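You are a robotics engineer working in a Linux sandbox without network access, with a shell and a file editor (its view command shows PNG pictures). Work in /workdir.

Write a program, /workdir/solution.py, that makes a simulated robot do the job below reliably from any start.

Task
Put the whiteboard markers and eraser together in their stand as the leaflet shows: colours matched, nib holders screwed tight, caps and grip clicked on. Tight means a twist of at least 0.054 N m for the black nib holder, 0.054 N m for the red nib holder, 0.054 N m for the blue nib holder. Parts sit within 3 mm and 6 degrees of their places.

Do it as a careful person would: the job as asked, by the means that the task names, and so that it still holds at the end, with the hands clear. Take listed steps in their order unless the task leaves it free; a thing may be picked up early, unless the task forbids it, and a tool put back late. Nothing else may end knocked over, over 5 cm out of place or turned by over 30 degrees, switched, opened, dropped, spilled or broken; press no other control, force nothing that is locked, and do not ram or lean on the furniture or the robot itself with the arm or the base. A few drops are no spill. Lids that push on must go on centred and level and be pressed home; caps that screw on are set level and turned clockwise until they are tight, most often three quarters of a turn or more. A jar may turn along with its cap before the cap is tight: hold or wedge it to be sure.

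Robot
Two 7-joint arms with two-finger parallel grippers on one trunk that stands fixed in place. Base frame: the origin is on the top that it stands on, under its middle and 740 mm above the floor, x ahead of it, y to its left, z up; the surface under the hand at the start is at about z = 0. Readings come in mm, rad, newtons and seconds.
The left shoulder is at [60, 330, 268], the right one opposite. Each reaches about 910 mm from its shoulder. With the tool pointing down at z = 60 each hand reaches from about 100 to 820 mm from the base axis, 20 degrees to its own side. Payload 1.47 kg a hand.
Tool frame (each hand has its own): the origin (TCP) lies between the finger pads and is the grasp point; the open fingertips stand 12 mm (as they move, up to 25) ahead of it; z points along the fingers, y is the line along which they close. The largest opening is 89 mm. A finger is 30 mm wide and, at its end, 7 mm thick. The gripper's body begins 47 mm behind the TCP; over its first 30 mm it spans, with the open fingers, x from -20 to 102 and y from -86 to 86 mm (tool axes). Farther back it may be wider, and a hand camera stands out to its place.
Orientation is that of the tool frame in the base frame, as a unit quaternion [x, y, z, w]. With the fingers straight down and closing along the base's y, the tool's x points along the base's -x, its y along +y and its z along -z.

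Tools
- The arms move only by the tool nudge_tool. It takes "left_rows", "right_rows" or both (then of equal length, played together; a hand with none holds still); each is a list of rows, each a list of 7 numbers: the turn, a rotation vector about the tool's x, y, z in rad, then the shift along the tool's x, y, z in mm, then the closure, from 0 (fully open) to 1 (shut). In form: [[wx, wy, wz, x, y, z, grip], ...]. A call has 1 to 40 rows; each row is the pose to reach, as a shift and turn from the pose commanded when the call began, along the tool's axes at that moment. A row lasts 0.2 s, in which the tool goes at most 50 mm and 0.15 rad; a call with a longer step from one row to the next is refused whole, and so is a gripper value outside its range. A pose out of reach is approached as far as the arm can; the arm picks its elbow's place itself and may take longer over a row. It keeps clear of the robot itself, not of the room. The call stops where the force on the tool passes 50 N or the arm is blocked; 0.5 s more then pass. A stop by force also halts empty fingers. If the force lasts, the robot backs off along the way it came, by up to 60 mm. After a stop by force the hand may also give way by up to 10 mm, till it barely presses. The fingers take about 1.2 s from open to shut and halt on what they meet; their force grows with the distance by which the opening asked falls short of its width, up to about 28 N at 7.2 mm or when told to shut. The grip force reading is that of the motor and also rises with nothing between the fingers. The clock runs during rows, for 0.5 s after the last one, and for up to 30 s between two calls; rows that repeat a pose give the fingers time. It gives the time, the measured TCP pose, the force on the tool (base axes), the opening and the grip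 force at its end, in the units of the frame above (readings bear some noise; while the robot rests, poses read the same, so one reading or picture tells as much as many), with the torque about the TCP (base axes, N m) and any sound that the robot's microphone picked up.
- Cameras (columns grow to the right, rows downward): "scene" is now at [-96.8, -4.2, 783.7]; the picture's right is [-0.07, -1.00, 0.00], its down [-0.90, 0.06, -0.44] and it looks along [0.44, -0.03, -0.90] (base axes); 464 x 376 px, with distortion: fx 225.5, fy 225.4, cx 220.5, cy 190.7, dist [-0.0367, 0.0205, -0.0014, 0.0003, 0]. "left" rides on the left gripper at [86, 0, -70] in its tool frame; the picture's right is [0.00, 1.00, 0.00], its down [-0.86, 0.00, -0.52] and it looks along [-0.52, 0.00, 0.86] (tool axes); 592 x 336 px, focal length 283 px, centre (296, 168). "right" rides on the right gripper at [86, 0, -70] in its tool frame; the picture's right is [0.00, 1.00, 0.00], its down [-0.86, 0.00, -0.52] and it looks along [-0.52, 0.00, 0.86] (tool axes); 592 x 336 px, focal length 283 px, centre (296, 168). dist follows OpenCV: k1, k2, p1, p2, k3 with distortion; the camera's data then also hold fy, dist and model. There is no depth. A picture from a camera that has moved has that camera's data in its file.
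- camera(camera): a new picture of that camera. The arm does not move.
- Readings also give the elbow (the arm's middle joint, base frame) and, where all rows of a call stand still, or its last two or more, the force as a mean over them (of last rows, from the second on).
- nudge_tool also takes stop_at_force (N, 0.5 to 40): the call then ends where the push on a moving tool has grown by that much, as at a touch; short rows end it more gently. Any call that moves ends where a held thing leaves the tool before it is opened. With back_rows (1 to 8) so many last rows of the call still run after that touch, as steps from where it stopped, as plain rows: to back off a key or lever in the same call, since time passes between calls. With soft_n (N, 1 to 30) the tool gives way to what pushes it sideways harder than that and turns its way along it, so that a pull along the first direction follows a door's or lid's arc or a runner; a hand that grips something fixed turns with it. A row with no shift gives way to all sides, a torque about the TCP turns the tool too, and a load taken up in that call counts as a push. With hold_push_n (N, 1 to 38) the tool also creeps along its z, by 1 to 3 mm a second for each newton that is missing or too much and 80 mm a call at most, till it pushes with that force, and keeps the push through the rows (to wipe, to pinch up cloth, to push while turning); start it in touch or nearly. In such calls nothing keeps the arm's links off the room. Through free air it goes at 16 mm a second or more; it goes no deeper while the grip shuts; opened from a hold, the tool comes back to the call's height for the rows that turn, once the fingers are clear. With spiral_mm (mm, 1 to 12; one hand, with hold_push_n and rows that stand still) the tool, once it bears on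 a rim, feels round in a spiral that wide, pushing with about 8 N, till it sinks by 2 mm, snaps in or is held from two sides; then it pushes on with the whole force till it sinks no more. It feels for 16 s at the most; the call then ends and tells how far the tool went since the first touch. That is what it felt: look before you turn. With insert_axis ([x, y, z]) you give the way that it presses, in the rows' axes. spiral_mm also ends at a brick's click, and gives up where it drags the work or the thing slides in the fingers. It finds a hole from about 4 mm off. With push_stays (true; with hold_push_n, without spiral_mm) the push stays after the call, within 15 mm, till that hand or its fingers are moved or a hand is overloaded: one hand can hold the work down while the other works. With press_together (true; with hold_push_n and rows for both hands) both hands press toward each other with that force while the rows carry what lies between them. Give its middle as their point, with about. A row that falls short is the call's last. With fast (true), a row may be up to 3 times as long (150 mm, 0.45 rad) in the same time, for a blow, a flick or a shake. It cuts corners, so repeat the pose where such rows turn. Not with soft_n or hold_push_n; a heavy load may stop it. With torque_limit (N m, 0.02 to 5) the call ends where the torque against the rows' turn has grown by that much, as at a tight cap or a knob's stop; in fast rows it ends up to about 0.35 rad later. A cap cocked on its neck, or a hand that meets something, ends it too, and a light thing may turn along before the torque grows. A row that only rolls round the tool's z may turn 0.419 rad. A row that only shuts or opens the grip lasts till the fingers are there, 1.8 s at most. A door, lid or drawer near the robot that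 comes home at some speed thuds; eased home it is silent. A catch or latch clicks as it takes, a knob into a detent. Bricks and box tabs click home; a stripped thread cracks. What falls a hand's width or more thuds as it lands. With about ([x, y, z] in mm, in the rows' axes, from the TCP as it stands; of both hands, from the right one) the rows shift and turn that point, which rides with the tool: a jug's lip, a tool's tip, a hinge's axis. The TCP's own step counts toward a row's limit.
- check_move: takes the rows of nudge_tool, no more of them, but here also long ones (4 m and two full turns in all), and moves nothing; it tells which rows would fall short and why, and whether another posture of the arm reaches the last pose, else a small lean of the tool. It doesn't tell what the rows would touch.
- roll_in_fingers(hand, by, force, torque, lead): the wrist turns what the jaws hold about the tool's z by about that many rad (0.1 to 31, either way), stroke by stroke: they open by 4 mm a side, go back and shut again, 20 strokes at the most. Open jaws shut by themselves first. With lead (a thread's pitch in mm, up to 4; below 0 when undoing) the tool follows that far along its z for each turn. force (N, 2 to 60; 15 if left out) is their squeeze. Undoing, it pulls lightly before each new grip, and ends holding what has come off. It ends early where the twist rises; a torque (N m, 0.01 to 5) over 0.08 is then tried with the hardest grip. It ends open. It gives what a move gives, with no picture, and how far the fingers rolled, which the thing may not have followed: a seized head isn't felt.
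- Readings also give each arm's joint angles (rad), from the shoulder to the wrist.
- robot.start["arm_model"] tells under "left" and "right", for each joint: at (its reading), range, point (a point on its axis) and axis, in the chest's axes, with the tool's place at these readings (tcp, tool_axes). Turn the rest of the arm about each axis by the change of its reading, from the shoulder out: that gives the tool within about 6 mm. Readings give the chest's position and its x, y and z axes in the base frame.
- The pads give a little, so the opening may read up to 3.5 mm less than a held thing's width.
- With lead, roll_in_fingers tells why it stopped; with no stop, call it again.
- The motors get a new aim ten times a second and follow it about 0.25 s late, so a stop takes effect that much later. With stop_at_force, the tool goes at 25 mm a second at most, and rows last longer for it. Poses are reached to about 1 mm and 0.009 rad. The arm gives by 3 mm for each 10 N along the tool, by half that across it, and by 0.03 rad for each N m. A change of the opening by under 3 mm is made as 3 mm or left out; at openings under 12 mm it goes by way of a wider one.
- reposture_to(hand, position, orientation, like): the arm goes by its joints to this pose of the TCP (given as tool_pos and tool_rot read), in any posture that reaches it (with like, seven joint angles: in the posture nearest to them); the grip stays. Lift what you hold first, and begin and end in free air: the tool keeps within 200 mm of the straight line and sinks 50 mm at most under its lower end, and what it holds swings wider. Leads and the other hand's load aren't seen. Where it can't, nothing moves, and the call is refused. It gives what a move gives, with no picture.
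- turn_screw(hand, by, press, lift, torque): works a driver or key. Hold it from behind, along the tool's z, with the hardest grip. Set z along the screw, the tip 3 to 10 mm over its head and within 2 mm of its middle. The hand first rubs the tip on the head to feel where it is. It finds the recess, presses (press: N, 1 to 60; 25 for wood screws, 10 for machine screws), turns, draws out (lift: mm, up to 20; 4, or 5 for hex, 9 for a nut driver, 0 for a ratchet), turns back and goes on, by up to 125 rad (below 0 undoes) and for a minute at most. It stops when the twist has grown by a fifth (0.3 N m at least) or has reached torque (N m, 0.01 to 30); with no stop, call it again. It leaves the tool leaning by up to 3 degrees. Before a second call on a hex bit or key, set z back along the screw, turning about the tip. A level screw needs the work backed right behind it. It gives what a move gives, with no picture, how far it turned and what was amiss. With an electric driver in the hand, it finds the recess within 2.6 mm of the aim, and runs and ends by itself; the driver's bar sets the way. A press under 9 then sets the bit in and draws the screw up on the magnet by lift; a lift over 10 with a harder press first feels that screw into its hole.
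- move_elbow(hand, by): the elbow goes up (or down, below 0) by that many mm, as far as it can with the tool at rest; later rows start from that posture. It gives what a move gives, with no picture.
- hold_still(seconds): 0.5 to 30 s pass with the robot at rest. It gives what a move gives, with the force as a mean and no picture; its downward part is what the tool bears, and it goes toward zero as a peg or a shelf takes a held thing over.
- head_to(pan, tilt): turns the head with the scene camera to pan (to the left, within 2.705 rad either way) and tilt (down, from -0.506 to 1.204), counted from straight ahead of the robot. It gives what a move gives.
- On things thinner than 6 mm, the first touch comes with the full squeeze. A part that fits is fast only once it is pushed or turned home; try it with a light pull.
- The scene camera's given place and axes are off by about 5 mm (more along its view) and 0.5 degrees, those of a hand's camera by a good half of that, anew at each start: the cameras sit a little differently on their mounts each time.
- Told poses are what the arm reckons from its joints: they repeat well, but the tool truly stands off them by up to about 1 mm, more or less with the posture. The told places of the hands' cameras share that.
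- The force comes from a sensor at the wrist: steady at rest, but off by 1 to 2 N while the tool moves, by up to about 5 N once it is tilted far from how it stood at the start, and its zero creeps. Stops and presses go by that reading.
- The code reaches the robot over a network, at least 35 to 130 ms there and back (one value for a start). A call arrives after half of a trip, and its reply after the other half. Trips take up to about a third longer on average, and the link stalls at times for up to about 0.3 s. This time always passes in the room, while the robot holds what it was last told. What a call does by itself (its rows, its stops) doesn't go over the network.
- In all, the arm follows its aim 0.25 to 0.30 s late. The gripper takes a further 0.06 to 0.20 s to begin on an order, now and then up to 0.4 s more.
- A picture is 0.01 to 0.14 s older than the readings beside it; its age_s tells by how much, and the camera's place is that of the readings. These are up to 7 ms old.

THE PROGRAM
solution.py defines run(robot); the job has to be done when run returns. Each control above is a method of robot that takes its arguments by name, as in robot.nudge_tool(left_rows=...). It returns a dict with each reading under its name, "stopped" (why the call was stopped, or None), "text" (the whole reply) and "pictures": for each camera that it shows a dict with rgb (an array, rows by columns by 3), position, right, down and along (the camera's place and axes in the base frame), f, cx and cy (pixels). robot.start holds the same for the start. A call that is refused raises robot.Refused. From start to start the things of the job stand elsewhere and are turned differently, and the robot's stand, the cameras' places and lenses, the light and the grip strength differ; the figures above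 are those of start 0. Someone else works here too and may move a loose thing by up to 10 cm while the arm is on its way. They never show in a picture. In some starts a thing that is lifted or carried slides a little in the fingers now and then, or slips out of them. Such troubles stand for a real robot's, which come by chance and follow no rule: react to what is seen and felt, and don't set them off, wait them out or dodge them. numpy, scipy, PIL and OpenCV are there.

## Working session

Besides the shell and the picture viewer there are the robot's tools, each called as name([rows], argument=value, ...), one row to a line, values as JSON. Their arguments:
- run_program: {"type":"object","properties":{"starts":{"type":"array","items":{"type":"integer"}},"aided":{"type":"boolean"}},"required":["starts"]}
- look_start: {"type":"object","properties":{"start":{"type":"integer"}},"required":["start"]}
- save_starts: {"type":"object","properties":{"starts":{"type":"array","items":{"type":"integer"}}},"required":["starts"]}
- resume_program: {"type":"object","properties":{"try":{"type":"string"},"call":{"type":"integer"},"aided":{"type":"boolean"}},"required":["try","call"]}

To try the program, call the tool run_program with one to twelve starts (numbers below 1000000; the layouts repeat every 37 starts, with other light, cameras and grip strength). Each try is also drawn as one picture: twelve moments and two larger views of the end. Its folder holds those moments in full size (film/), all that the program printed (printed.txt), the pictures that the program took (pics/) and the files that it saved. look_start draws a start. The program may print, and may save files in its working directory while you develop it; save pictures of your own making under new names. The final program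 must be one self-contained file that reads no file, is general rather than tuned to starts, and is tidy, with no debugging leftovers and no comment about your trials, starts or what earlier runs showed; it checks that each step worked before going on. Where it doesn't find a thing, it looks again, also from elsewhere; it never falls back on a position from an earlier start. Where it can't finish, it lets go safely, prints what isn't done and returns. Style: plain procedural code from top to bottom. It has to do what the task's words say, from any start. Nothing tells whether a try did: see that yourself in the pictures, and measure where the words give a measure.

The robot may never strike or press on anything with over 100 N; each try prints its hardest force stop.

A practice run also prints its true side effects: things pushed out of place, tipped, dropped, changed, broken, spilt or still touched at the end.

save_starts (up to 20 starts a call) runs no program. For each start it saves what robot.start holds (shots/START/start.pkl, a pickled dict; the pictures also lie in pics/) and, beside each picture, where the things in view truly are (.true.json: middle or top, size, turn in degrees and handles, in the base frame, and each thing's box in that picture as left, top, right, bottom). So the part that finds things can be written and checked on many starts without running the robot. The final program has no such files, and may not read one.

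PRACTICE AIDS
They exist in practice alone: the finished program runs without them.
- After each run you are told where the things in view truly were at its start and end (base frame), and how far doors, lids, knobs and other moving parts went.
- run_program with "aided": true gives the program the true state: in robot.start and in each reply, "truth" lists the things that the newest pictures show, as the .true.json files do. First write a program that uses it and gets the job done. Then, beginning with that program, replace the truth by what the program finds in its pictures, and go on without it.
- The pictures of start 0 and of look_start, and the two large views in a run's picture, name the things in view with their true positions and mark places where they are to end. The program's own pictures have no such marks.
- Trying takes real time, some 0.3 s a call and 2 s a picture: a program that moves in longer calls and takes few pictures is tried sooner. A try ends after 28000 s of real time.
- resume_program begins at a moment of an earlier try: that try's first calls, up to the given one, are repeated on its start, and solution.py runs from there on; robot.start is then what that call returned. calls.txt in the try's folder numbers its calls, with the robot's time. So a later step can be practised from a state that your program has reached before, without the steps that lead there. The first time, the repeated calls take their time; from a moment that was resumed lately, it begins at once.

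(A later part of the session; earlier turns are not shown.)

```bash
cd /workdir && cat src/10_geometry.py src/05_debug.py src/20_clearance.py
```

```text
"""Puts the whiteboard markers and the eraser together in their stand.

Lengths are in mm, angles in rad, forces in N. A pose is a 4 x 4 matrix in the base frame. The pose
of a part has its origin in the middle of the end that goes down, and its z toward the other end.
"""
import itertools
import re

import cv2
import numpy as np
from scipy.optimize import linear_sum_assignment
from scipy.spatial.transform import Rotation

# ---------------------------------------------------------------------------------------- the set

COLOURS = ("black", "red", "blue")
PARTS = [colour + " " + kind for kind in ("barrel", "cartridge", "nib holder", "cap") for colour in COLOURS] + ["pad", "grip"]
RESTS_ON = dict(zip(PARTS, ["stand"] * 3 + PARTS[:9] + ["stand", "pad"]))
# Round parts, as stacked pieces of (height, radius) rings.
PROFILE = {
    "barrel": [[(0, 10.5), (79, 10.5)], [(79, 8.5), (86, 8.5)]],
    "cartridge": [[(0, 6.0), (88, 6.0)]],
    "nib holder": [[(0, 10.5), (18, 10.5)], [(18, 7.0), (29, 7.0), (37, 3.0)], [(37, 2.6), (44, 1.2)]],
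    "cap": [[(0, 10.5), (34.5, 10.5), (36, 9.0)]],
}
BAND, WHITE_END = (43, 66), [(83, 6), (86, 6), (88, 4.5)]  # a barrel's label, a cartridge's upper end
BLOCK = {"stand": (300, 76, 36), "rack": (160, 96, 30), "pad": (100, 44, 14), "grip": (100, 44, 20)}
SOCKETS = {"black": (-120, 8), "red": (-62, 8), "blue": (-4, 8)}
LABEL_ROW, LABEL_SIZE, SOCKET_RADIUS = -24, (30, 14), 11.1
TRAY, TRAY_SIZE = (88, 0), (102, 46)
SEAT = {"barrel": 8, "cartridge": 12, "nib holder": 88, "cap": 105, "pad": 31, "grip": 45}
ENTRANCE = {"barrel": 36, "cartridge": 94, "nib holder": 100, "cap": 132, "pad": 36, "grip": 49}
RESTS_HIGH = {"nib holder": 5, "cap": 1.4, "grip": 1.5}  # above its seat, till it is screwed or pressed
SEATED_WITHIN = {"barrel": 6, "cartridge": 10, "nib holder": 4.8, "cap": 6, "pad": 2.6, "grip": 1.8}
PITCH, RUN_DOWN, TIGHT = 1.6, 20, 0.054  # a nib holder's thread, the turn that runs it down, the twist in N m
COLLAR, STEM = 18, 14  # of a nib holder: the collar's height, the stem's thickness
RACK_ROWS = {"barrel": -28, "cartridge": 28}
RACK_COLUMNS, RACK_FLOOR = (-55, 0, 55), 5
NIB_DROOP = np.radians(15)
LEAFLET_WIDTH, LEAFLET_FOOT, LEAFLET_TOP = 420, 193, (153, 265)
TINT = {"black": (0, 0, 0), "red": (1, -1, 0), "blue": (-1, 0, 1)}
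WOOD = np.array([1.30, 1.0, 0.64])

# -------------------------------------------------------------------------------------- the robot

HANDS = ("left", "right")
OTHER = {"left": "right", "right": "left"}
SIDE = {"left": 1, "right": -1}
SHOULDER = {"left": np.array([60.0, 330, 268]), "right": np.array([60.0, -330, 268])}
JOINT_SIGNS = {"left": np.array([-1.0, 1, -1, 1, -1, 1, -1]), "right": np.ones(7)}
LOWEST = np.array([-3.054, -2.024, -3.054, -0.052, -3.054, -1.658, -3.054])
HIGHEST = np.array([3.054, 2.059, 3.054, 3.159, 3.054, 3.106, 3.054])
OFFSETS = np.array([[0, 0, 0], [0, 0, 0], [0, 0, 293], [52.5, 0, 0], [-77.5, 0, 342.5], [0, 0, 0],
                    [-76, 0, 97], [0, 0, 149.8]])
FLANGE = np.diag([-1.0, -1, 1])
# Balls that cover the right arm: link, x, y, z, radius. The left arm is its mirror image.
ARM_BALLS = np.array([
    [0, 0, 0, -225, 52], [0, 0, 0, -180, 49], [0, 0, 0, -135, 49], [0, 0, -8, -90, 48],
    [0, 0, -18, -45, 45], [0, 0, -10, 0, 48], [1, 0, 70, 0, 50], [1, 0, 80, 60, 42],
    [1, 0, 70, 125, 50], [1, 0, 10, 130, 50], [1, 0, 0, 180, 46], [2, 0, 0, -70, 46],
    [2, 22, 14, -38, 45], [2, 52, 20, 0, 47], [3, 0, -60, 0, 48], [3, -38, -72, 36, 42],
    [3, -77, -66, 76, 46], [3, -77, -5, 85, 47], [3, -77, 0, 150, 43], [4, 0, 0, -150, 42],
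    [4, 0, -22, -110, 40], [4, 0, -50, -72, 32], [4, 0, -58, -36, 32], [4, 0, -48, 0, 40],
    [5, 0, 0, 0, 41], [5, -40, 0, 0, 41], [5, -76, 0, 0, 44], [5, -76, 0, 45, 44],
    [5, -76, 0, 82, 46]], float)
# Balls that cover the gripper's body and camera, in the tool frame: x, y, z, radius.
PALM_BALLS = np.array([[0, -22, -72, 31], [0, 22, -72, 31], [0, -15, -112, 38], [0, 15, -112, 38],
                       [-38, 0, -92, 23], [-38, 0, -110, 23], [58, 0, -98, 14], [93, 0, -82, 20]], float)
FULLY_OPEN = 88.7
UP = np.array([0.0, 0, 1])
CAMERA, CAMERA_TILT = (86, 0, -70), 0.66  # a hand camera's place, and its best line of sight from the tool's z
NEAR, FAR = 330, 540  # how far off a camera places a part well, and how far off it still finds it
MIDDLE = np.array([330.0, 0, 0])  # of the space in which both arms work

# ------------------------------------------------------------------------------ how things are held

ALL_ROUND = np.arange(24) * np.pi / 12
# Spots at which a part is tried on a rim, from the middle outward, and at which a thread is made to catch.
RIM_TAPS = np.array([(0.72 * k ** 0.5 * np.cos(2.4 * k), 0.72 * k ** 0.5 * np.sin(2.4 * k)) for k in range(24)])
THREAD_TAPS = np.array([(0, 0)] + [(1.7 * np.cos(angle), 1.7 * np.sin(angle)) for angle in ALL_ROUND[::5]] + [(0, 0)])
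HOVER, WAITS_ABOVE, FINGER_GAP, TABLE_GAP = 70, 18, 14, 1.8
# How far from a part's lower end the fingers begin, if it is taken lying.
FINGER_FOOT = {"barrel": 48, "cartridge": 60, "nib holder": -3.5, "cap": 2.5, "pad": 6.5, "grip": 5}
# For a part that is taken standing: the height of the grasp on it, and its depth in the fingers.
UPRIGHT_GRASP = {"barrel": (72, 15), "cartridge": (81, 8), "nib holder": (9, 7), "cap": (26, 10)}
# For a round part that lies: penalty, the camera's heading from the part's upper end, lean. The
# fingers lean toward the lower end, so that they still point down when the part has been stood up.
LYING_GRASPS = ((0.0, np.pi, 0.62), (0.2, np.pi, 0.45), (0.6, np.pi, 0.25), (0.8, 0, -0.9), (1.0, np.pi, 0),
                (1.2, 0, -0.65), (2.0, 0, -0.35))

# ------------------------------------------------------------------------- what the program knows

now = {}      # the latest readings
opening = {}  # hand -> the opening that was last asked of it
held = {}     # hand -> (name of the part, its pose in the tool frame)
things = {}   # name -> pose
room = {}     # table (outline) and wall (solid)
last_seen = {}  # name -> where a thing that is missing was last
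seated = []   # the parts that have been put in their seats
done = []     # the parts that are fast in their seats
oriented = set()  # the caps whose open end is known
sounds = []   # what was heard since the last part was taken
shunned = []  # (hand, posture) that could not be reached
slots = {}    # part -> its place in the rack
racked = []   # the parts that still stand in the rack
tints = {}    # slot of the rack -> the sum of the colours that were seen in it
taken_upright = set()  # the parts that stood on end when they were last taken
mounting = {}  # camera -> correction of its told pose
balance = {}  # camera -> colour gains
chance = np.random.default_rng(0)


def kind_of(name):
    return name.split(" ", 1)[1] if name.startswith(COLOURS) else name


def colour_of(name):
    return {"pad": "plain", "grip": "green"}.get(name, name.split(" ")[0])


def length_of(name):
    kind = kind_of(name)
    return PROFILE[kind][-1][-1][0] if kind in PROFILE else BLOCK[kind][2]


def thickness_of(name):
    kind = kind_of(name)
    return 2 * PROFILE[kind][0][0][1] if kind in PROFILE else BLOCK[kind][1]


# --------------------------------------------------------------------------------------- geometry

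def rotation_z(angle):
    c, s, o = np.cos(angle), np.sin(angle), np.zeros(np.shape(angle))
    return np.stack([c, -s, o, s, c, o, o, o, o + 1], -1).reshape(np.shape(angle) + (3, 3))


def rotation_y(angle):
    c, s, o = np.cos(angle), np.sin(angle), np.zeros(np.shape(angle))
    return np.stack([c, o, s, o, o + 1, o, -s, o, c], -1).reshape(np.shape(angle) + (3, 3))


def frame(position=(0, 0, 0), rotation=np.eye(3)):
    pose = np.eye(4)
    pose[:3, :3], pose[:3, 3] = rotation, position
    return pose


def shift(x=0.0, y=0.0, z=0.0):
    return frame((x, y, z))


def spin(angle):
    return frame(rotation=rotation_z(angle))


def tip_over(angle):
    return frame(rotation=rotation_y(angle))


def inverse(pose):
    return frame(-pose[:3, :3].T @ pose[:3, 3], pose[:3, :3].T)


def carry(pose, points):
    return np.asarray(points, float) @ pose[:3, :3].T + pose[:3, 3]


def turn_between(a, b):
    """The rotation vector from pose a to pose b, in a's axes."""
    return Rotation.from_matrix(a[:3, :3].T @ b[:3, :3]).as_rotvec()


def distance(a, b):
    return np.linalg.norm(a[:3, 3] - b[:3, 3])


def heading_of(vector):
    return np.arctan2(vector[1], vector[0])


def pointing_down(point, heading, lean=0.0):
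    """A tool pose whose camera faces the heading; the fingers lean that way by lean."""
    return frame(point, rotation_z(heading) @ rotation_y(-lean) @ np.diag([-1.0, 1, -1]))


def is_upright(pose):
    return pose[2, 2] > 0.9


def middle_of(name, pose=None):
    return carry(things[name] if pose is None else pose, (0, 0, length_of(name) / 2))


def lying(name, point, heading):
    """The pose of a part at rest on the table, its middle over the point."""
    kind = kind_of(name)
    if kind in BLOCK:
        return standing(point, heading)
    droop, height = (NIB_DROOP, 9.1) if kind == "nib holder" else (0.0, thickness_of(name) / 2)
    return (shift(point[0], point[1], height) @ spin(heading) @ tip_over(np.pi / 2 + droop)
            @ shift(z=-length_of(name) / 2))


def standing(point, heading=0.0):
    return shift(point[0], point[1]) @ spin(heading)


def level_of(name):
    """The height of what a round part lies on."""
    return middle_of(name)[2] - middle_of(name, lying(name, (0, 0), 0))[2]


def seat_of(name):
    """The pose in which a part has to end."""
    kind = kind_of(name)
    return things["stand"] @ shift(*(SOCKETS[colour_of(name)] if kind in PROFILE else TRAY), SEAT[kind])


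# ------------------------------------------------------------------------------------- kinematics

def forward(hand, joints):
    """Origins and axes of the seven links and the tool, for one posture or many."""
    q = np.asarray(joints, float) * JOINT_SIGNS[hand]
    axes = np.broadcast_to(np.eye(3), q.shape[:-1] + (3, 3))
    origin, origins, frames = SHOULDER[hand], [], []
    for i in range(7):
        origin = origin + axes @ OFFSETS[i]
        axes = axes @ (rotation_y if i % 2 else rotation_z)(q[..., i])
        origins.append(origin)
        frames.append(axes)
    origins.append(origin + axes @ OFFSETS[7])
    frames.append(axes @ FLANGE)
    return np.stack(origins, -2), np.stack(frames, -3)


def tool_at(hand, joints):
    origins, frames = forward(hand, joints)
    return frame(origins[7], frames[7])


def wrap(angle, lowest=-np.pi):
    return (angle - lowest) % (2 * np.pi) + lowest


def postures(hand, pose, reserve=0.12):
    """The postures that reach a pose, in closed form for each angle of the last joint."""
    q7 = np.radians(np.arange(-174, 175, 2.0))
    wrist_axes = pose[:3, :3] @ FLANGE @ rotation_z(-q7)
    wrist = carry(pose, -OFFSETS[7]) - wrist_axes @ OFFSETS[6] - SHOULDER[hand]
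    upper_arm, forearm = OFFSETS[2] + OFFSETS[3], OFFSETS[4]
    a, b = np.linalg.norm(upper_arm), np.linalg.norm(forearm)
    bend = ((wrist ** 2).sum(1) - a * a - b * b) / (2 * a * b)
    q4 = np.arccos(np.clip(bend, -1, 1)) + np.arcsin(upper_arm[0] / a) - np.arcsin(forearm[0] / b)
    from_elbow = rotation_y(-q4) @ upper_arm + forearm
    from_wrist = np.einsum("nji,nj->ni", wrist_axes, wrist)
    swing = from_elbow[:, 2] / np.hypot(from_wrist[:, 0], from_wrist[:, 2])
    possible = (bend > -1) & (bend < 0.96) & (abs(swing) < 1)
    found = []
    for wrist_flip in (1, -1):
        q6 = np.arctan2(-from_wrist[:, 0], from_wrist[:, 2]) + wrist_flip * np.arccos(np.clip(swing, -1, 1))
        q6 = wrap(q6, -2.4)
        rolled = np.einsum("nij,nj->ni", rotation_y(q6), from_wrist)
        q5 = wrap(heading_of(from_elbow.T) - heading_of(rolled.T))
        axes = wrist_axes @ rotation_y(-q6) @ rotation_z(-q5) @ rotation_y(-q4)
        for flip in (1, -1):
            q1 = np.arctan2(flip * axes[:, 1, 2], flip * axes[:, 0, 2])
            q2 = flip * np.arccos(np.clip(axes[:, 2, 2], -1, 1))
            q3 = np.arctan2(flip * axes[:, 2, 1], -flip * axes[:, 2, 0])
            found.append(np.stack([q1, q2, q3, q4, q5, q6, q7], -1)[possible])
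    found = np.vstack(found) * JOINT_SIGNS[hand]
    return found[((found > LOWEST + reserve) & (found < HIGHEST - reserve)).all(1)]


def strain(hand, many):
    """How awkward postures are: near the joints' ends, twisted, stretched, or with a low elbow."""
    used = (2 * many - LOWEST - HIGHEST) / (HIGHEST - LOWEST)
    elbow_height = forward(hand, many)[0][:, 3, 2]
    return ((used ** 6).sum(1) + 0.15 * (used[:, [0, 2, 4]] ** 2).sum(1) + ((565 - elbow_height) / 220) ** 2
            + np.clip(0.5 - many[:, 5], 0, 1) + 2 * np.clip(1.15 - many[:, 3], 0, 1))


import pickle, time, sys  # dbg
import numpy as np  # dbg
np.set_printoptions(precision=2, suppress=True, linewidth=200)  # dbg
LOG = open("log.txt", "w")  # dbg
def note(*words): print("%6.1f" % now.get("time", 0), *words, file=LOG, flush=True)  # dbg
SHOTS = [0]  # dbg
def keep_picture(camera, picture): SHOTS[0] += 1; note("picture", SHOTS[0], camera); pickle.dump(dict(now={k: v for k, v in now.items() if k not in ("text", "arm_model")}, camera=camera, picture=dict(picture, rgb=cv2.imencode(".png", picture["rgb"])[1]), things=dict(things), held=dict(held), room=dict(room), done=list(done), seated=list(seated), oriented=set(oriented), slots=dict(slots), racked=list(racked), mounting=dict(mounting), truth=TRUTH[0]), open("v%03d.pkl" % SHOTS[0], "wb"))  # dbg
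TRUTH = [None]  # dbg
CHOICE = [None]  # dbg
ROBOT = [None]  # dbg
def TWIST(name): return [(t["name"][-6:], t["yaw"], t["foot_top_z"], t["tilt"]) for t in TRUTH[0] or [] if t["name"] in (name, colour_of(name) + " marker barrel")]  # dbg
def HOLD(hand):  # dbg
    name, grasp = held[hand]; mine = tool_of(hand) @ grasp  # dbg
    for t in [t for t in TRUTH[0] or [] if truth_name(t["name"]) == name]:  # dbg
        off = tool_of(hand)[:3, :3].T @ (np.array(t["centre"]) - middle_of(name, mine)); tilt = t["tilt"] - np.degrees(np.arccos(np.clip(mine[2, 2], -1, 1)))  # dbg
        if np.linalg.norm(off) > 3 or abs(tilt) > 3.5: return "%s %.0f w %.1f" % (off, tilt, width_of(hand))  # dbg
SCORES, SHADE = [None], [None]  # dbg
def OFF(name): return [str((middle_of(name) - t["centre"]).round(1)) for t in TRUTH[0] or [] if truth_name(t["name"]) == name] or "?"  # dbg
# -------------------------------------------------------------------------------------- clearance
# A solid is a box with rounded edges, packed as one row: middle, axes, half sizes, radius.

def solid(pose, half, radius=0.0):
    return np.concatenate([pose[:3, 3], pose[:3, :3].ravel(), half, [radius]])


def rod(start, end, radius):
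    start, end = np.array(start, float), np.array(end, float)
    along = end - start
    axes = rotation_z(heading_of(along)) @ rotation_y(np.arctan2(np.hypot(*along[:2]), along[2]))
    return solid(frame((start + end) / 2, axes), (0, 0, np.linalg.norm(along) / 2), radius)


def gaps(points, solids):
    """Signed distances, points by solids."""
    axes = solids[:, 3:12].reshape(-1, 3, 3)
    local = points @ np.hstack(axes) - np.einsum("mi,mij->mj", solids[:, :3], axes).ravel()
    over = abs(local).reshape(len(points), -1, 3) - solids[:, 12:15]
    deepest = np.maximum(np.maximum(over[..., 0], over[..., 1]), over[..., 2])
    outside = np.maximum(over, 0)
    return np.sqrt(np.einsum("nmi,nmi->nm", outside, outside)) + np.minimum(deepest, 0) - solids[:, 15]


POLE = np.array([(-3.0, 0, 120), (-175, 0, 780)])
MAST = np.array([rod(*POLE, 20), solid(shift(-2, 0, 22), (16, 16, 0), 27),
                 rod((-2, 0, 40), (-2, 0, 85), 36), solid(shift(-12, 0, 110), (78, 16, 6), 8),
                 solid(shift(-145, 0, 790), (30, 30, 10), 50)])
FEET = np.array([part for x, y, _ in SHOULDER.values()
                 for part in (solid(shift(x, y, -30), (12, 12, 0), 56), rod((x, y, 25), (x - 85, y, 25), 24))])


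def solids_of(name):
    kind, pose = kind_of(name), things[name]
    if kind == "leaflet":
        depth, height = LEAFLET_TOP
        board = pose @ shift(depth / 2, 0, height / 2) @ tip_over(np.arctan2(depth, height))
        return [solid(board, (3, LEAFLET_WIDTH / 2, np.hypot(depth, height) / 2), 8),
                solid(pose @ shift(0.75 * LEAFLET_FOOT, 0, 60), (LEAFLET_FOOT / 4, LEAFLET_WIDTH / 2, 60), 8)]
    if kind in BLOCK:
        half = np.array(BLOCK[kind]) / 2
        return [solid(pose @ shift(z=half[2]), half, 4 if kind == "rack" else 1.5)]
    radius = thickness_of(name) / 2
    return [solid(pose @ shift(z=length_of(name) / 2), (0, 0, length_of(name) / 2 - radius / 2), radius + 1.5)]


def obstacles(skip=(), cautious=True):
    """The solids of all that is known; while a tall thing is missing, it may be anywhere on the table."""
    rows = [row for name in things if name not in skip for row in solids_of(name)]
    unknown = cautious and ("stand" not in things or (racked and "rack" not in things))
    return np.array(rows + [solid(shift(z=150 * bool(unknown) - 500), (5000, 5000, 500))] + room.get("walls", []))


def fingertips(width):
    """How far the fingertips stand ahead of the TCP."""
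    return np.interp(width, (0, 21, 45, 62, FULLY_OPEN), (24.7, 25.3, 23.6, 20.9, 12.5))


def hand_balls(width, load=None):
    """Balls over the gripper and its load, in the tool frame: x, y, z, radius, room to keep."""
    tips, half = fingertips(width), width / 2
    finger = [(x, half + 3.5, tips - 3.5, 3.5, 0) for x in (-11.5, -4, 4, 11.5)]
    finger += [(x, half + 4, tips - 11, 4, 0) for x in (-11, 0, 11)]
    finger += [(x, half + 6, tips - back, 6.5, 1) for x in (-9, 9) for back in (22, 33, 44)]
    root = np.array([0, half + 13, tips - 54, 13, 3])
    knuckle = np.array([0, 43 + 0.37 * width, -37 - 0.35 * width, 13, 3])
    finger = np.array(finger + [root, (root + knuckle) / 2, knuckle])
    balls = [np.c_[PALM_BALLS, np.full(len(PALM_BALLS), 5)], finger, finger * (1, -1, 1, 1, 1)]
    if load:
        name, grasp = load
        if kind_of(name) in BLOCK:
            radius, spots = 10, [(x, y, 10) for x in (-41, -14, 14, 41) for y in (-13, 13)]
        else:
            radius = thickness_of(name) / 2
            spots = [(0, 0, z) for z in np.linspace(radius, length_of(name) - radius, 6)]
        balls.append(np.c_[carry(grasp, spots), np.tile((radius, 0), (len(spots), 1))])
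    return np.vstack(balls)


def hand_room(pose, balls, solids):
    """The least gap between the gripper alone and the solids, the mast and the arms' feet."""
    points = carry(pose, balls[:, :3])
    gap = gaps(points, np.vstack([solids, MAST, FEET])) - (balls[:, 3] + balls[:, 4])[:, None]
    return gap.min()


def arm_balls(hand, many, balls):
    """The centres (postures by balls by 3), radii and links of the balls over an arm and its hand."""
    origins, frames = forward(hand, many)
    links = np.r_[ARM_BALLS[:, 0], np.full(len(balls), 7)].astype(int)
    local = np.vstack([ARM_BALLS[:, 1:4] * (1, -SIDE[hand], 1), balls[:, :3]])
    centres = origins[:, links] + np.einsum("nbij,bj->nbi", frames[:, links], local)
    return centres, np.r_[ARM_BALLS[:, 4], balls[:, 3]], links


def arm_solids(hand, joints=None, column_only=False):
    balls = np.vstack([PALM_BALLS, [(0, y, z, 36) for y in (-42, 42) for z in (-50, -8)]])
    posture = joints_of(hand) if joints is None else joints
    centres, radii, links = arm_balls(hand, posture[None], balls)
    return np.array([solid(frame(centre), (0, 0, 0), radius)
                     for centre, radius, link in zip(centres[0], radii, links) if link == 0 or not column_only])


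def least_gap(centres, radii, solids):
    """For each posture, the least gap between its balls and the solids."""
    middle = centres.mean(0)
    reach = np.linalg.norm(centres - middle, axis=2).max(0) + radii + 50
    close = gaps(middle, solids) < reach[:, None]
    if not close.any():
        return np.full(len(centres), 50.0)
    chosen = close.any(1)
    gap = gaps(centres[:, chosen].reshape(-1, 3), solids[close.any(0)]).min(1)
    return np.minimum((gap.reshape(len(centres), -1) - radii[chosen]).min(1), 50)


def clearance(hand, many, balls, solids, other_arm):
    """For each posture, the room that is left beyond the margins, to the room and to the robot."""
    centres, radii, links = arm_balls(hand, many, balls)
    margins = np.r_[np.where(ARM_BALLS[:, 0] > 1, LINK_MARGIN, 0), balls[:, 4]]
    moving = links > 0
    to_room = least_gap(centres[:, moving], (radii + margins)[moving], solids)
    to_mast = least_gap(centres[:, moving], radii[moving], np.vstack([MAST, FEET])) - MAST_MARGIN
    to_other = least_gap(centres[:, moving], radii[moving], other_arm)
    coarse = (links < 7) | (radii > 12)
    first, second = np.nonzero((links[:, None] - links[None] >= 3) & (coarse | (np.arange(len(links)) % 3 == 0))[:, None])
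    between = np.linalg.norm(centres[:, first] - centres[:, second], axis=2) - radii[first] - radii[second]
    near_wrist = (links[first] == 7) & (links[second] == 4)
    to_self = (between + 18 * near_wrist).min(1)
    return np.minimum(np.minimum(to_room, to_mast), np.minimum(to_other, to_self) - BODY_MARGIN)


LINK_MARGIN, MAST_MARGIN, BODY_MARGIN = 15, 8, 26
```

```bash
cd /workdir && cat src/30_motion.py
```

```text
# ----------------------------------------------------------------------------------------- motion

def ask(robot, control, **arguments):
    """Call a control and keep its readings; None if it is refused."""
    try:
        reply = getattr(robot, control)(**arguments)
    except robot.Refused as why:
        note("refused", control, why)  # dbg
        return None
    now.update({key: value for key, value in reply.items() if key != "pictures"})
    sounds.extend(word for line in reply["text"].splitlines() if "heard" in line for word in re.findall("[a-z]+", line))
    if reply["stopped"] or "heard" in reply["text"]: note("  *", control, reply["stopped"], [line for line in reply["text"].splitlines() if "heard" in line]) if "as much as was asked" not in (reply["stopped"] or "") else 0  # dbg
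    TRUTH[0] = reply.get("truth", TRUTH[0])  # dbg
    for hand in held: note("      hold", held[hand][0], HOLD(hand), control) if HOLD(hand) else 0  # dbg
    for hand in [hand for hand in held if width_of(hand) < 6]:
        note("LOST", held[hand][0], tool_of(hand)[:3, 3])  # dbg
        name, _ = held.pop(hand)
        last_seen[name] = tool_of(hand)[:3, 3]
        oriented.discard(name)
    return reply


def joints_of(hand):
    return np.array(now[hand + "_joint angles"], float)


def tool_of(hand):
    return frame(now[hand + "_tool_pos"], Rotation.from_quat(now[hand + "_tool_rot"]).as_matrix())


def width_of(hand):
    return now[hand + "_grip_width"]


def force_on(hand):
    return np.array(now[hand + "_wrist_force"], float)


def balls_of(hand):
    return hand_balls(width_of(hand), held.get(hand))


def row(hand, turn=(0, 0, 0), move=(0, 0, 0)):
    return [float(value) for value in (*turn, *move, np.clip(1 - opening[hand] / FULLY_OPEN, 0, 1))]


def nudge(robot, hand, rows, **options):
    return ask(robot, "nudge_tool", **{hand + "_rows": rows}, **options)


def set_fingers(robot, hand, width):
    if opening[hand] != width:
        opening[hand] = width
        nudge(robot, hand, [row(hand)])


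def glide(robot, hand, pose, step=25.0, **options):
    """One straight move of the tool; tells whether it ran to its end."""
    here = tool_of(hand)
    turn, move = turn_between(here, pose), carry(inverse(here), pose[:3, 3])
    count = int(np.clip(np.ceil(max(np.linalg.norm(move) / step, np.linalg.norm(turn) / 0.12)), 1, 40))
    reply = nudge(robot, hand, [row(hand, turn * k / count, move * k / count) for k in range(1, count + 1)], **options)
    return bool(reply) and not reply["stopped"]


def step(robot, hand, moves):
    """Shift the tool through points that are given in base axes, from where it was last told to be."""
    nudge(robot, hand, [row(hand, move=move) for move in np.array(moves, float) @ tool_of(hand)[:3, :3]])


def is_at(hand, pose, within=1.0):
    here = tool_of(hand)
    return distance(here, pose) < within and np.linalg.norm(turn_between(here, pose)) < within / 60


def settle(robot, hand, pose, within=1.0, **options):
    """Go straight to a pose and take out what the move left over."""
    for _ in range(3):
        if is_at(hand, pose, within):
            return True
        if not glide(robot, hand, pose, **options):
            return False
    return is_at(hand, pose, 2 * within + 1)


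def find_way(hand, goal, solids, other_arm):
    """Postures that lead from the present one to the goal along free straight lines, or None."""
    start, balls = joints_of(hand), balls_of(hand)
    ends = np.minimum(clearance(hand, np.array([start, goal]), balls, solids, other_arm), 0) - 1
    weights = np.array([1, 1, 0.8, 0.8, 0.5, 0.5, 0.25])

    def free(a, b):
        count = int(np.linalg.norm((b - a) * weights) / 0.035) + 2
        for stride in (5, 1):
            way = a + np.linspace(0, 1, count)[::-stride, None] * (b - a)
            from_ends = np.linalg.norm((way[:, None] - [start, goal]) * weights, axis=2)
            wanted = np.minimum((ends + 60 * from_ends).min(1), 15)
            if (clearance(hand, way, balls, solids, other_arm) < wanted).any():
                return False
        return True

    if free(start, goal):
        return [goal]
    trees = [[[start]], [[goal]]]
    for attempt in range(500):
        grown, met = trees[attempt % 2], trees[1 - attempt % 2]
        base = grown[chance.integers(len(grown))][-1]
        above = postures(hand, shift(*chance.normal((0, 0, 130), 50)) @ tool_at(hand, base))
        if len(above) and attempt % 6 < 4:
            sample = above[np.argmin(np.linalg.norm(above - base - chance.normal(0, 0.2, 7), axis=1))]
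        else:
            sample = base + chance.random() * (met[0][0] - base) * 0.6 + chance.normal(0, 0.2, 7) / weights
            sample = np.clip(sample, LOWEST + 0.1, HIGHEST - 0.1)
        branch = min(grown, key=lambda way: np.linalg.norm((way[-1] - sample) * weights))
        if not free(branch[-1], sample):
            continue
        grown.append(branch + [sample])
        for twig in sorted(met, key=lambda way: np.linalg.norm((way[-1] - sample) * weights))[:2]:
            if free(sample, twig[-1]):
                way = (grown[-1] + twig[::-1])[::1 - 2 * (attempt % 2)]
                short, i = [], 0
                while i < len(way) - 1:
                    i = next(j for j in range(len(way) - 1, i, -1) if j == i + 1 or free(way[i], way[j]))
                    short.append(way[i])
                return short
    return None


def apart(hand, first, second):
    """The farthest that any part of an arm is from its place in another posture."""
    centres = arm_balls(hand, np.array([first, second]), PALM_BALLS)[0]
    return np.linalg.norm(centres[0] - centres[1], axis=1).max()


def follow(robot, hand, goal):
    """Bring the arm into a posture, in steps short enough for it to keep to the planned way."""
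    limits = np.array([0.8, 0.7, 0.9, 0.9, 1.1, 1.1, 2.0])
    for _ in range(4):
        if apart(hand, joints_of(hand), goal) < 8:
            return True
        way = find_way(hand, goal, obstacles(), arm_solids(OTHER[hand]))
        if way is None:
            note("no way", hand, joints_of(hand), goal)  # dbg
            return False
        steps = []
        for a, b in zip([joints_of(hand)] + way, way):
            steps += list(np.linspace(a, b, int((abs(b - a) / limits).max()) + 2)[1:])
        for posture in steps:
            pose = tool_at(hand, posture)
            reply = ask(robot, "reposture_to", hand=hand, position=pose[:3, 3].tolist(),
                        orientation=Rotation.from_matrix(pose[:3, :3]).as_quat().tolist(), like=posture.tolist())
            if reply is None:
                return False
            if reply["stopped"] or apart(hand, joints_of(hand), posture) > 45:
                note("off the way", hand, reply and reply["stopped"], posture, joints_of(hand))  # dbg
                break
        else:
            return True
        if is_at(hand, tool_at(hand, goal), 3):
            return True
    return False


def rest_postures(hand):
    """Postures that keep an idle arm high and turned away from the work, the best first."""
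    return [np.array([swing, lean, 0, 1.55, 0, 1.45 - lean, joints_of(hand)[6]])
            for swing in (-1.6, -2.1, -1.2, -2.6, -2.9, -0.8, -0.4, 0.0) for lean in (0.1, -0.25)]


def stand_aside(robot, hand, needed=()):
    """Rest an arm where it leaves room for the postures that the other arm needs."""
    other, choices = OTHER[hand], rest_postures(hand)
    column = arm_solids(other, column_only=True)
    free = clearance(hand, np.array(choices), balls_of(hand), obstacles(), column) > 20
    choices = [posture for posture, fits in zip(choices, free) if fits]
    choices.sort(key=lambda posture: abs(posture - joints_of(hand)).max() > 0.3)
    if len(needed):
        centres, radii, _ = arm_balls(other, np.array(needed), balls_of(other))
        choices.sort(key=lambda posture: -min(least_gap(centres, radii, arm_solids(hand, posture)).min(), 30))
    return any(abs(posture - joints_of(hand)).max() < 0.3 or follow(robot, hand, posture) for posture in choices[:3])


def travel(robot, hand, chain):
    """Go to the first posture of a chain, with the other arm clear of all of it."""
    stand_aside(robot, OTHER[hand], chain)
    return follow(robot, hand, chain[0])


def reach(hand, poses, balls, solids, start=None):
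    """The easiest chain of like postures through the poses, as (cost, chain), or None."""
    options = [postures(hand, pose) for pose in poses]
    if not all(len(many) for many in options):
        return None
    chains = [options[-1]]
    for many, pose, later in zip(options[-2::-1], poses[-2::-1], poses[:0:-1]):
        change = np.linalg.norm(chains[0][:, None] - many[None], axis=2)
        allowed = 0.25 + distance(pose, later) / 130 + 1.5 * np.linalg.norm(turn_between(pose, later))
        alike = change.min(1) < allowed
        chains = [many[change.argmin(1)[alike]]] + [chain[alike] for chain in chains]
    if not len(chains[0]):
        return None
    start = joints_of(hand) if start is None else start
    costs = (strain(hand, chains[0]) + strain(hand, chains[-1])) / 2 + 0.06 * np.linalg.norm(chains[0] - start, axis=1)
    for posture in [posture for arm, posture in shunned if arm == hand]:
        costs += 1.5 * (abs(chains[0] - posture).max(1) < 0.35)
    order = np.argsort(costs)
    order = order[costs[order] < 3.5]
    order = order[np.unique((np.linspace(0, 1, 20) ** 2 * (len(order) - 1)).astype(int))] if len(order) else order
    column = arm_solids(OTHER[hand], column_only=True)
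    for many in chains[::-1]:
        if len(order):
            spare = clearance(hand, many[order], balls, solids, column)
            costs[order] += 0.02 * np.clip(15 - spare, 0, None)
            order = order[spare > 0]
    if not len(order):
        return None
    best = order[np.argmin(costs[order])]
    return costs[best], [many[best] for many in chains]
```

```bash
cd /workdir && cat src/40_vision.py
```

```text
# ----------------------------------------------------------------------------------------- vision
# A shape is a list of (colour, pieces); a piece is a set of points whose convex hull is solid.

def ramp(values, zero, one):
    return np.clip((values - zero) / (one - zero), 0, 1)


def colour_maps(camera, rgb):
    """The picture balanced on the table's wood, and how much each pixel is of each colour."""
    smooth = cv2.GaussianBlur(rgb.astype(np.float32), (0, 0), 0.7) + 1
    red, green, blue = smooth.transpose(2, 0, 1)
    wooden = (red > 1.13 * green) & (red < 1.6 * green) & (blue > 0.48 * green) & (blue < 0.78 * green) & (green > 35)
    if wooden.mean() > 0.08 or camera not in balance:
        balance[camera] = WOOD / np.median(smooth[wooden], 0) if wooden.any() else np.full(3, 1 / 85)
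    gains = balance[camera].astype(np.float32)
    level = smooth.mean(2) * gains[1]
    red, green, blue = np.log(smooth * gains + 0.06).transpose(2, 0, 1)
    warmth = red - blue
    maps = {"red": ramp(red - green, 0.45, 0.65), "blue": ramp(warmth, -0.1, -0.3) * ramp(blue - green, 0, 0.1),
            "green": ramp(np.minimum(green - red, green - blue), 0.08, 0.22)}
    dull = (1 - maps["red"]) * (1 - maps["blue"]) * (1 - maps["green"])
    plain = dull * ramp(warmth, 0.43, 0.29)
    wood = dull * ramp(warmth, 0.33, 0.47) * ramp(level, 0.3, 0.45)
    shaded = dull * (ramp(level, 0.55, 0.42) + ramp(level, 0.3, 0.2)) / 2
    maps.update(plain=plain, black=np.maximum(plain * ramp(level, 1.0, 0.75), shaded),
                light=plain * ramp(level, 0.95, 1.25), dark=ramp(level, 0.7, 0.45), wood=wood, any=1 - wood)
    return cv2.GaussianBlur(rgb * gains, (0, 0), 0.5), maps


def project(view, points):
    local = carry(view["to_camera"], points)
    return local[..., :2] / np.maximum(local[..., 2:], 1) * view["focal"] + view["centre"]


def on_level(view, pixels, height):
    """Where the rays through pixels meet a level."""
    rays = (np.asarray(pixels, float) - view["centre"]) / view["focal"]
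    rays = np.concatenate([rays, np.ones(rays.shape[:-1] + (1,))], -1) @ view["pose"][:3, :3].T
    eye = view["pose"][:3, 3]
    return eye + rays * ((height - eye[2]) / np.minimum(rays[..., 2], -0.02))[..., None]


def sample(image, pixels):
    pixels = np.clip(pixels, -50, 5000).astype(np.float32)
    return cv2.remap(image, pixels[..., 0], pixels[..., 1], cv2.INTER_LINEAR)


def covered(view, pieces, grow=0):
    """The pixels that convex pieces cover."""
    mask = np.zeros(view["rgb"].shape[:2], np.uint8)
    for piece in pieces:
        piece = piece[carry(view["to_camera"], piece)[:, 2] > 8]
        if len(piece) > 2:
            corners = np.clip(project(view, piece), -4000, 4000) * 8
            cv2.fillConvexPoly(mask, cv2.convexHull(corners.round().astype(np.int32)), 1, shift=3)
    if grow:
        mask = cv2.dilate(mask, cv2.getStructuringElement(cv2.MORPH_ELLIPSE, (2 * grow + 1,) * 2))
    return mask.astype(np.float32)


def box(x, y, z):
    return np.array(list(itertools.product(x, y, z)), float)


def rings(profile, x=0.0, y=0.0):
    angles = np.linspace(0, 2 * np.pi, 24, endpoint=False)
    return np.array([(x + r * np.cos(a), y + r * np.sin(a), z) for z, r in profile for a in angles])


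BALL = rings([(-1, 0), (-0.7, 0.74), (0, 1.03), (0.7, 0.74), (1, 0)])[::2]


def finger_pads(width):
    tips, half = fingertips(width) - 0.5, width / 2 + 0.7
    rim = [(end * x, tips - back) for end in (1, -1) for x, back in ((15.4, 42), (15.4, 3.2), (14.5, 1), (12.3, 0))]
    return [np.array([(x, side * y, z) for x, z in rim for y in (half, half + 6.2)]) for side in (1, -1)]


def robot_pieces(camera):
    pieces = [carry(frame(row[:3], row[3:12].reshape(3, 3)),
                    (box(*zip(-row[12:15], row[12:15]))[:, None] + BALL * row[15]).reshape(-1, 3))
              for row in np.vstack([MAST[2:4], FEET[1::2]])]
    pieces += [rings([(0, 49), (47, 49)], -2)] + [rings([(0, 65), (11, 65)], x, y) for x, y, _ in SHOULDER.values()]
    pieces += [spot + BALL * 28 for spot in np.linspace(*POLE, 25)]
    for hand in HANDS:
        width = width_of(hand)
        balls = hand_balls(width)
        if hand == camera:
            balls = balls[balls[:, 4] > 0][len(PALM_BALLS):]
            pieces += [carry(tool_of(hand), pad) for pad in finger_pads(width)]
            shank = np.vstack([box((-16, 16), (width / 2, width / 2 + thick), [fingertips(width) - back])
                               for thick, back in ((7, 9), (13, 70))])
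            pieces += [carry(tool_of(hand), shank * (1, side, 1)) for side in (1, -1)]
        centres, radii, _ = arm_balls(hand, joints_of(hand)[None], balls)
        pieces += [centre + BALL * (radius + (2 if hand == camera else 6)) for centre, radius in zip(centres[0], radii)]
    return pieces


def prepare(camera, picture):
    rgb, focal = picture["rgb"], np.array([picture["f"], picture.get("fy", picture["f"])])
    centre = np.array([picture["cx"], picture["cy"]]) - 0.5
    within = np.ones(rgb.shape[:2], np.float32)
    if "dist" in picture:
        lens = np.array([[focal[0], 0, centre[0]], [0, focal[1], centre[1]], [0, 0, 1]])
        rgb, within = (cv2.undistort(image, lens, np.array(picture["dist"], float)) for image in (rgb, within))
    axes = Rotation.from_matrix(np.column_stack([picture[key] for key in ("right", "down", "along")])).as_matrix()
    pose = frame(picture["position"], axes) @ mounting.get(camera, np.eye(4))
    view = {"camera": camera, "pose": pose, "to_camera": inverse(pose), "focal": focal, "centre": centre}
    view["rgb"], view["maps"] = colour_maps(camera, rgb)
    view["seen"] = (within > 0.99) * (1 - covered(view, robot_pieces(camera), 2))
    return view


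def take_picture(robot, camera):
    reply = robot.camera(camera=camera)
    picture = reply["pictures"][camera]
    TRUTH[0] = reply.get("truth")  # dbg
    keep_picture(camera, picture)  # dbg
    return prepare(camera, picture)


def shape_of(name):
    """How a thing looks, its largest patch of colour first."""
    kind, colour = kind_of(name), colour_of(name)
    if kind == "leaflet":
        return [("plain", [np.array([(x, y, z) for x, z in ((0, 2), LEAFLET_TOP) for y in (-210, 210)], float)])]
    if kind == "stand":
        (length, width, top), (a, b) = BLOCK[kind], np.array(LABEL_SIZE) / 2
        labels = [(hue, [box((x - a, x + a), (LABEL_ROW - b, LABEL_ROW + b), [top])]) for hue, (x, _) in SOCKETS.items()]
        return [("light", [box((-length / 2, length / 2), (-width / 2, width / 2), [top])])] + labels
    if kind == "rack":
        return [(hue, [piece + (x, y, RACK_FLOOR) for piece in pieces]) for part, (x, y) in slots.items()
                for hue, pieces in [racked_shape_of(part)]]
    if kind == "barrel":
        return [(colour, [rings([(0, 10.5), (BAND[0], 10.5)])]), ("any", body_of(name, np.eye(4)))]
    if kind == "cartridge":
        return [(colour, [rings([(0, 6), (WHITE_END[0][0], 6)])]), ("light", [rings(WHITE_END)])]
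    if kind == "grip":
        length, width, top = BLOCK[kind]
        return [(colour, [np.vstack([box((cut - length / 2, length / 2 - cut), (cut - width / 2, width / 2 - cut), heights)
                                     for cut, heights in ((0.3, (2, top - 2)), (2, (0.5, top)))])])]
    return [(colour, body_of(name, np.eye(4)))]


def racked_shape_of(name):
    """What shows well of a part in the rack, or of its empty slot."""
    if name not in racked:
        return "dark", [rings([(BLOCK["rack"][2] - RACK_FLOOR, thickness_of(name) / 2 + 0.6)])]
    if kind_of(name) == "cartridge":
        return shape_of(name)[1]
    return "any", [np.maximum(piece, (-99, -99, BAND[0])) for piece in body_of(name, np.eye(4))]


def body_of(name, pose=None):
    """Convex pieces, in the base frame, of all that a thing hides."""
    kind, pose = kind_of(name), things[name] if pose is None else pose
    if kind in BLOCK:
        length, width, height = BLOCK[kind]
        pieces = [box((-length / 2, length / 2), (-width / 2, width / 2), (0, height))]
    elif kind == "leaflet":
        pieces = [np.vstack([shape_of(name)[0][1][0], box([LEAFLET_FOOT], (-210, 210), [0])])]
    else:
        pieces = [rings(piece) for piece in PROFILE[kind]]
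    return [carry(pose, piece) for piece in pieces]


def outline(view, pieces, pose, spacing=2.0):
    """Points along the silhouette of a union of pieces, and their outward directions in the picture."""
    hulls = []
    for piece in pieces:
        pixels = np.clip(project(view, carry(pose, piece)), -3000, 3000)
        order = cv2.convexHull(pixels.astype(np.float32), returnPoints=False)[:, 0]
        edges = np.roll(pixels[order], -1, 0) - pixels[order]
        lengths = np.linalg.norm(edges, axis=1) + 1e-9
        hulls.append((piece[order], pixels[order], lengths, edges[:, ::-1] * (1, -1) / lengths[:, None]))
    points, normals = [], []
    for i, (corners, _, lengths, outward) in enumerate(hulls):
        ends = np.cumsum(lengths)
        count = int(np.clip(ends[-1] / spacing, 12, 240))
        along = (np.arange(count) + 0.5) * ends[-1] / count
        edge = np.searchsorted(ends, along)
        share = (1 - (ends[edge] - along) / lengths[edge])[:, None]
        spots = corners[edge] * (1 - share) + np.roll(corners, -1, 0)[edge] * share
        pixels, keep = project(view, carry(pose, spots)) + outward[edge], np.ones(count, bool)
        for _, rim, _, faces in hulls[:i] + hulls[i + 1:]:
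            keep &= (pixels @ faces.T - (rim * faces).sum(1)).max(1) > 0
        points.append(spots[keep])
        normals.append(outward[edge][keep])
    return np.vstack(points), np.vstack(normals)


def edges_of(view, seen, shape, pose, span):
    """For outline points that are in sight: where they are, their normals, and how far off their edge lies."""
    steps = np.arange(-span - 3, span + 3.1, 0.5)
    middle, found = np.arange(6, len(steps) - 6), []
    for colour, pieces in shape:
        points, normals = outline(view, pieces, pose)
        points = carry(pose, points)
        lines = project(view, points)[:, None] + normals[:, None] * steps[:, None]
        sight, member, rgb = sample(seen, lines), sample(view["maps"][colour], lines), sample(view["rgb"], lines)
        change = np.linalg.norm(rgb[:, 2:] - rgb[:, :-2], axis=2)
        leaving = sum(member[:, middle - k] - member[:, middle + k] for k in (3, 4, 5)) / 3
        merit = ramp(leaving, 0.25, 0.7) * change[:, middle - 1] * (sight[:, middle - 3] * sight[:, middle + 3] > 0.9)
        best = np.argmax(merit / (1 + (steps[middle] / (span + 1)) ** 2), 1)
        around = middle[best][:, None] + np.arange(-2, 3)
        weights = np.take_along_axis(change, around - 1, 1) ** 3 + 1e-12
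        offsets = np.where(merit.max(1) > 0.015, (steps[around] * weights).sum(1) / weights.sum(1), np.nan)
        in_sight = (sight[:, len(steps) // 2] > 0.9) & (carry(view["to_camera"], points)[:, 2] > 20)
        found.append(np.c_[points, normals, offsets, in_sight])
    found = np.vstack(found)
    return found[found[:, 6] > 0, :6], found[:, 6].mean()


def fit(view, shape, pose, pivot, leeway, seen=None, spans=(8, 5, 3, 2, 2)):
    """Move a pose about a pivot, by about the leeway (3 shifts, 3 turns), till the shape lies on the picture.

    Gives the pose, the share of the outline in sight that found its edge, and the share that is in sight.
    """
    seen, leeway = view["seen"] if seen is None else seen, np.array(leeway, float) + 1e-6
    change, moved, support, sight = np.zeros(6), pose, 0.0, 0.0
    for span in spans:
        edges, sight = edges_of(view, seen, shape, moved, span)
        hits = edges[np.isfinite(edges[:, 5])]
        if len(hits) < 6:
            return moved, 0.0, sight
        points, normals, offsets = hits[:, :3], hits[:, 3:5], hits[:, 5]
        motions = list(pivot[:3, :3].T) + [np.cross(axis, points - pivot[:3, 3]) for axis in pivot[:3, :3].T]
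        pixels = project(view, points)
        slopes = np.column_stack([((project(view, points + 1e-3 * motion) - pixels) * normals).sum(1) * 1e3
                                  for motion in motions])
        step = np.zeros(6)
        for scale in (0.8, 0.4, 0.25):
            weights = 0.3 / (1 + ((offsets - slopes @ step) / max(scale * span, 0.6)) ** 2) ** 2
            step = np.linalg.solve((slopes.T * weights) @ slopes + np.diag(leeway ** -2),
                                   (slopes.T * weights) @ offsets - change / leeway ** 2)
        change += step
        moved = pivot @ frame(change[:3], Rotation.from_rotvec(change[3:]).as_matrix()) @ inverse(pivot) @ pose
        support = (abs(offsets - slopes @ step) < 1.3).sum() / len(edges)
    return moved, support, sight


def fit_on_table(view, shape, pose, middle, seen=None, spans=(8, 5, 3, 2, 2)):
    return fit(view, shape, pose, frame(middle), (10, 10, 0, 0, 0, 0.3), seen, spans)


def calibrate(view):
    """Correct a hand camera's place by where it sees its own open fingers."""
    hand = view["camera"]
    tool, shape = tool_of(hand), [("black", finger_pads(width_of(hand)))]
    tips = covered(view, [carry(tool, np.maximum(pad, (-99, -99, 1))) for pad in shape[0][1]], 14)
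    tips *= 1 - covered(view, [carry(tool, box((14, 16), (side * 49, side * 60), (-30, -5))) for side in (1, -1)], 10)
    seeming, support, _ = fit(view, shape, tool, view["pose"], (3, 3, 3, 0.004, 0.004, 0.005), tips, (12, 8, 4, 2, 2))
    note("calibrate", hand, "%.2f" % support, (inverse(tool) @ seeming)[:3, 3])  # dbg
    if support > 0.5:
        mounting[hand] = mounting.get(hand, np.eye(4)) @ view["to_camera"] @ tool @ inverse(seeming) @ view["pose"]
    return support > 0.5


def over_table(points, inset=0.0):
    pose, half = room["table"]
    return (abs(carry(inverse(pose), points)[..., :2]) < half - inset).all(-1)


def search(views, template, step, headings, inset=0.0):
    """The place and heading on the table where a template's points (colour, x, y, z, weight) match best."""
    pad = int(max(np.hypot(x, y) for _, x, y, _, _ in template) / step) + 2
    pose, half = room["table"]
    corners = carry(pose, box((-half[0], half[0]), (-half[1], half[1]), [0]))
    xs, ys = (np.arange(corners[:, i].min() - pad * step, corners[:, i].max() + pad * step, step) for i in (0, 1))
    grid = np.stack(np.meshgrid(xs, ys, [0.0], indexing="ij"), -1)[:, :, 0]
    evidence = {}
    for height in {z for _, _, _, z, _ in template}:
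        pixels = [project(view, grid + height * UP) for view in views]
        sights = [sample(view["seen"], spots) / np.linalg.norm(grid - view["pose"][:3, 3], axis=2) ** 2 * 1e6
                  for view, spots in zip(views, pixels)]
        for colour in {hue for hue, _, _, z, _ in template if z == height}:
            total = sum((2 * sample(view["maps"][colour], spots) - 1) * sight for view, spots, sight in zip(views, pixels, sights))
            evidence[colour, height] = (total / (sum(sights) + 0.05)).astype(np.float32)
    inner = grid[pad:-pad, pad:-pad]
    allowed, best = over_table(inner, inset), (-np.inf, None)
    for heading in headings:
        score = np.zeros(inner.shape[:2], np.float32)
        for colour, x, y, z, weight in template:
            i, j = np.round(rotation_z(heading)[:2, :2] @ (x, y) / step).astype(int) + pad
            score += weight * evidence[colour, z][i:i + score.shape[0], j:j + score.shape[1]]
        score[~allowed] = -np.inf
        if score.max() > best[0]:
            best = score.max(), frame(inner.reshape(-1, 3)[score.argmax()]) @ spin(heading)
    return best[0] / sum(abs(point[4]) for point in template), best[1]


def find_table(views):
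    xs = np.arange(-1300, 1301, 8.0)
    grid = np.stack(np.meshgrid(xs + 300, xs, [0.0], indexing="ij"), -1)[:, :, 0]
    wood, hidden = np.zeros(grid.shape[:2], bool), np.hypot(grid[..., 0], grid[..., 1]) < 1000
    for view in views:
        pixels = project(view, grid)
        sight = sample(view["seen"], pixels) > 0.5
        wood |= sight & (sample(view["maps"]["wood"] * (1 - view["maps"]["dark"]), pixels) > 0.7)
        hidden &= ~sight
    wood = cv2.morphologyEx(wood.astype(np.uint8), cv2.MORPH_OPEN, np.ones((5, 5), np.uint8))
    _, labels = cv2.connectedComponents(cv2.dilate(wood | hidden, np.ones((5, 5), np.uint8)))
    top = (wood > 0) & (labels == np.bincount(labels[wood > 0]).argmax())
    centre, size, angle = cv2.minAreaRect(grid[top][:, :2].astype(np.float32))
    room["table"] = shift(*centre) @ spin(np.radians(angle)), np.array(size) / 2


def find_leaflet(views):
    """Find the leaflet; the wall is behind it, and furniture may stand at the table's ends."""
    slope, edge = LEAFLET_TOP[0] / LEAFLET_TOP[1], LEAFLET_WIDTH / 2
    across = np.linspace(20 - edge, edge - 20, 9)
    template = [("light", z * slope, y, z, 1) for z in (14, 90, 170, 250) for y in across]
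    template += [("wood", -16, y, 0, 1.5) for y in across]
    template += [("wood", z * slope, y, z, 2.5) for z in (14, 50, 90) for y in (-edge - 16, edge + 16)]
    score, pose = search(views, template, 10, np.radians(np.arange(0, 360, 4)), 120)
    note("leaflet", "%.2f" % score)  # dbg
    if score < 0.3:
        return
    for view in views:
        better, support, sight = fit_on_table(view, shape_of("leaflet"), pose, pose[:3, 3], spans=(5, 3, 2))
        if support * sight > 0.25 and distance(better, pose) < 30:
            pose = better
    things["leaflet"] = pose
    table, half = room["table"]
    sides = [(table @ spin(k * np.pi / 2), half[k % 2]) for k in range(4)]
    back = int(np.argmax([side[:3, 0] @ pose[:3, 0] for side, _ in sides]))
    room["walls"] = [solid(sides[back][0] @ shift(sides[back][1] + 1020), (1000, 3000, 3000))]
    room["walls"] += [solid(side @ shift(out + 1150), (1000, 3000, 300)) for side, out in sides[1 - back % 2::2]]
```

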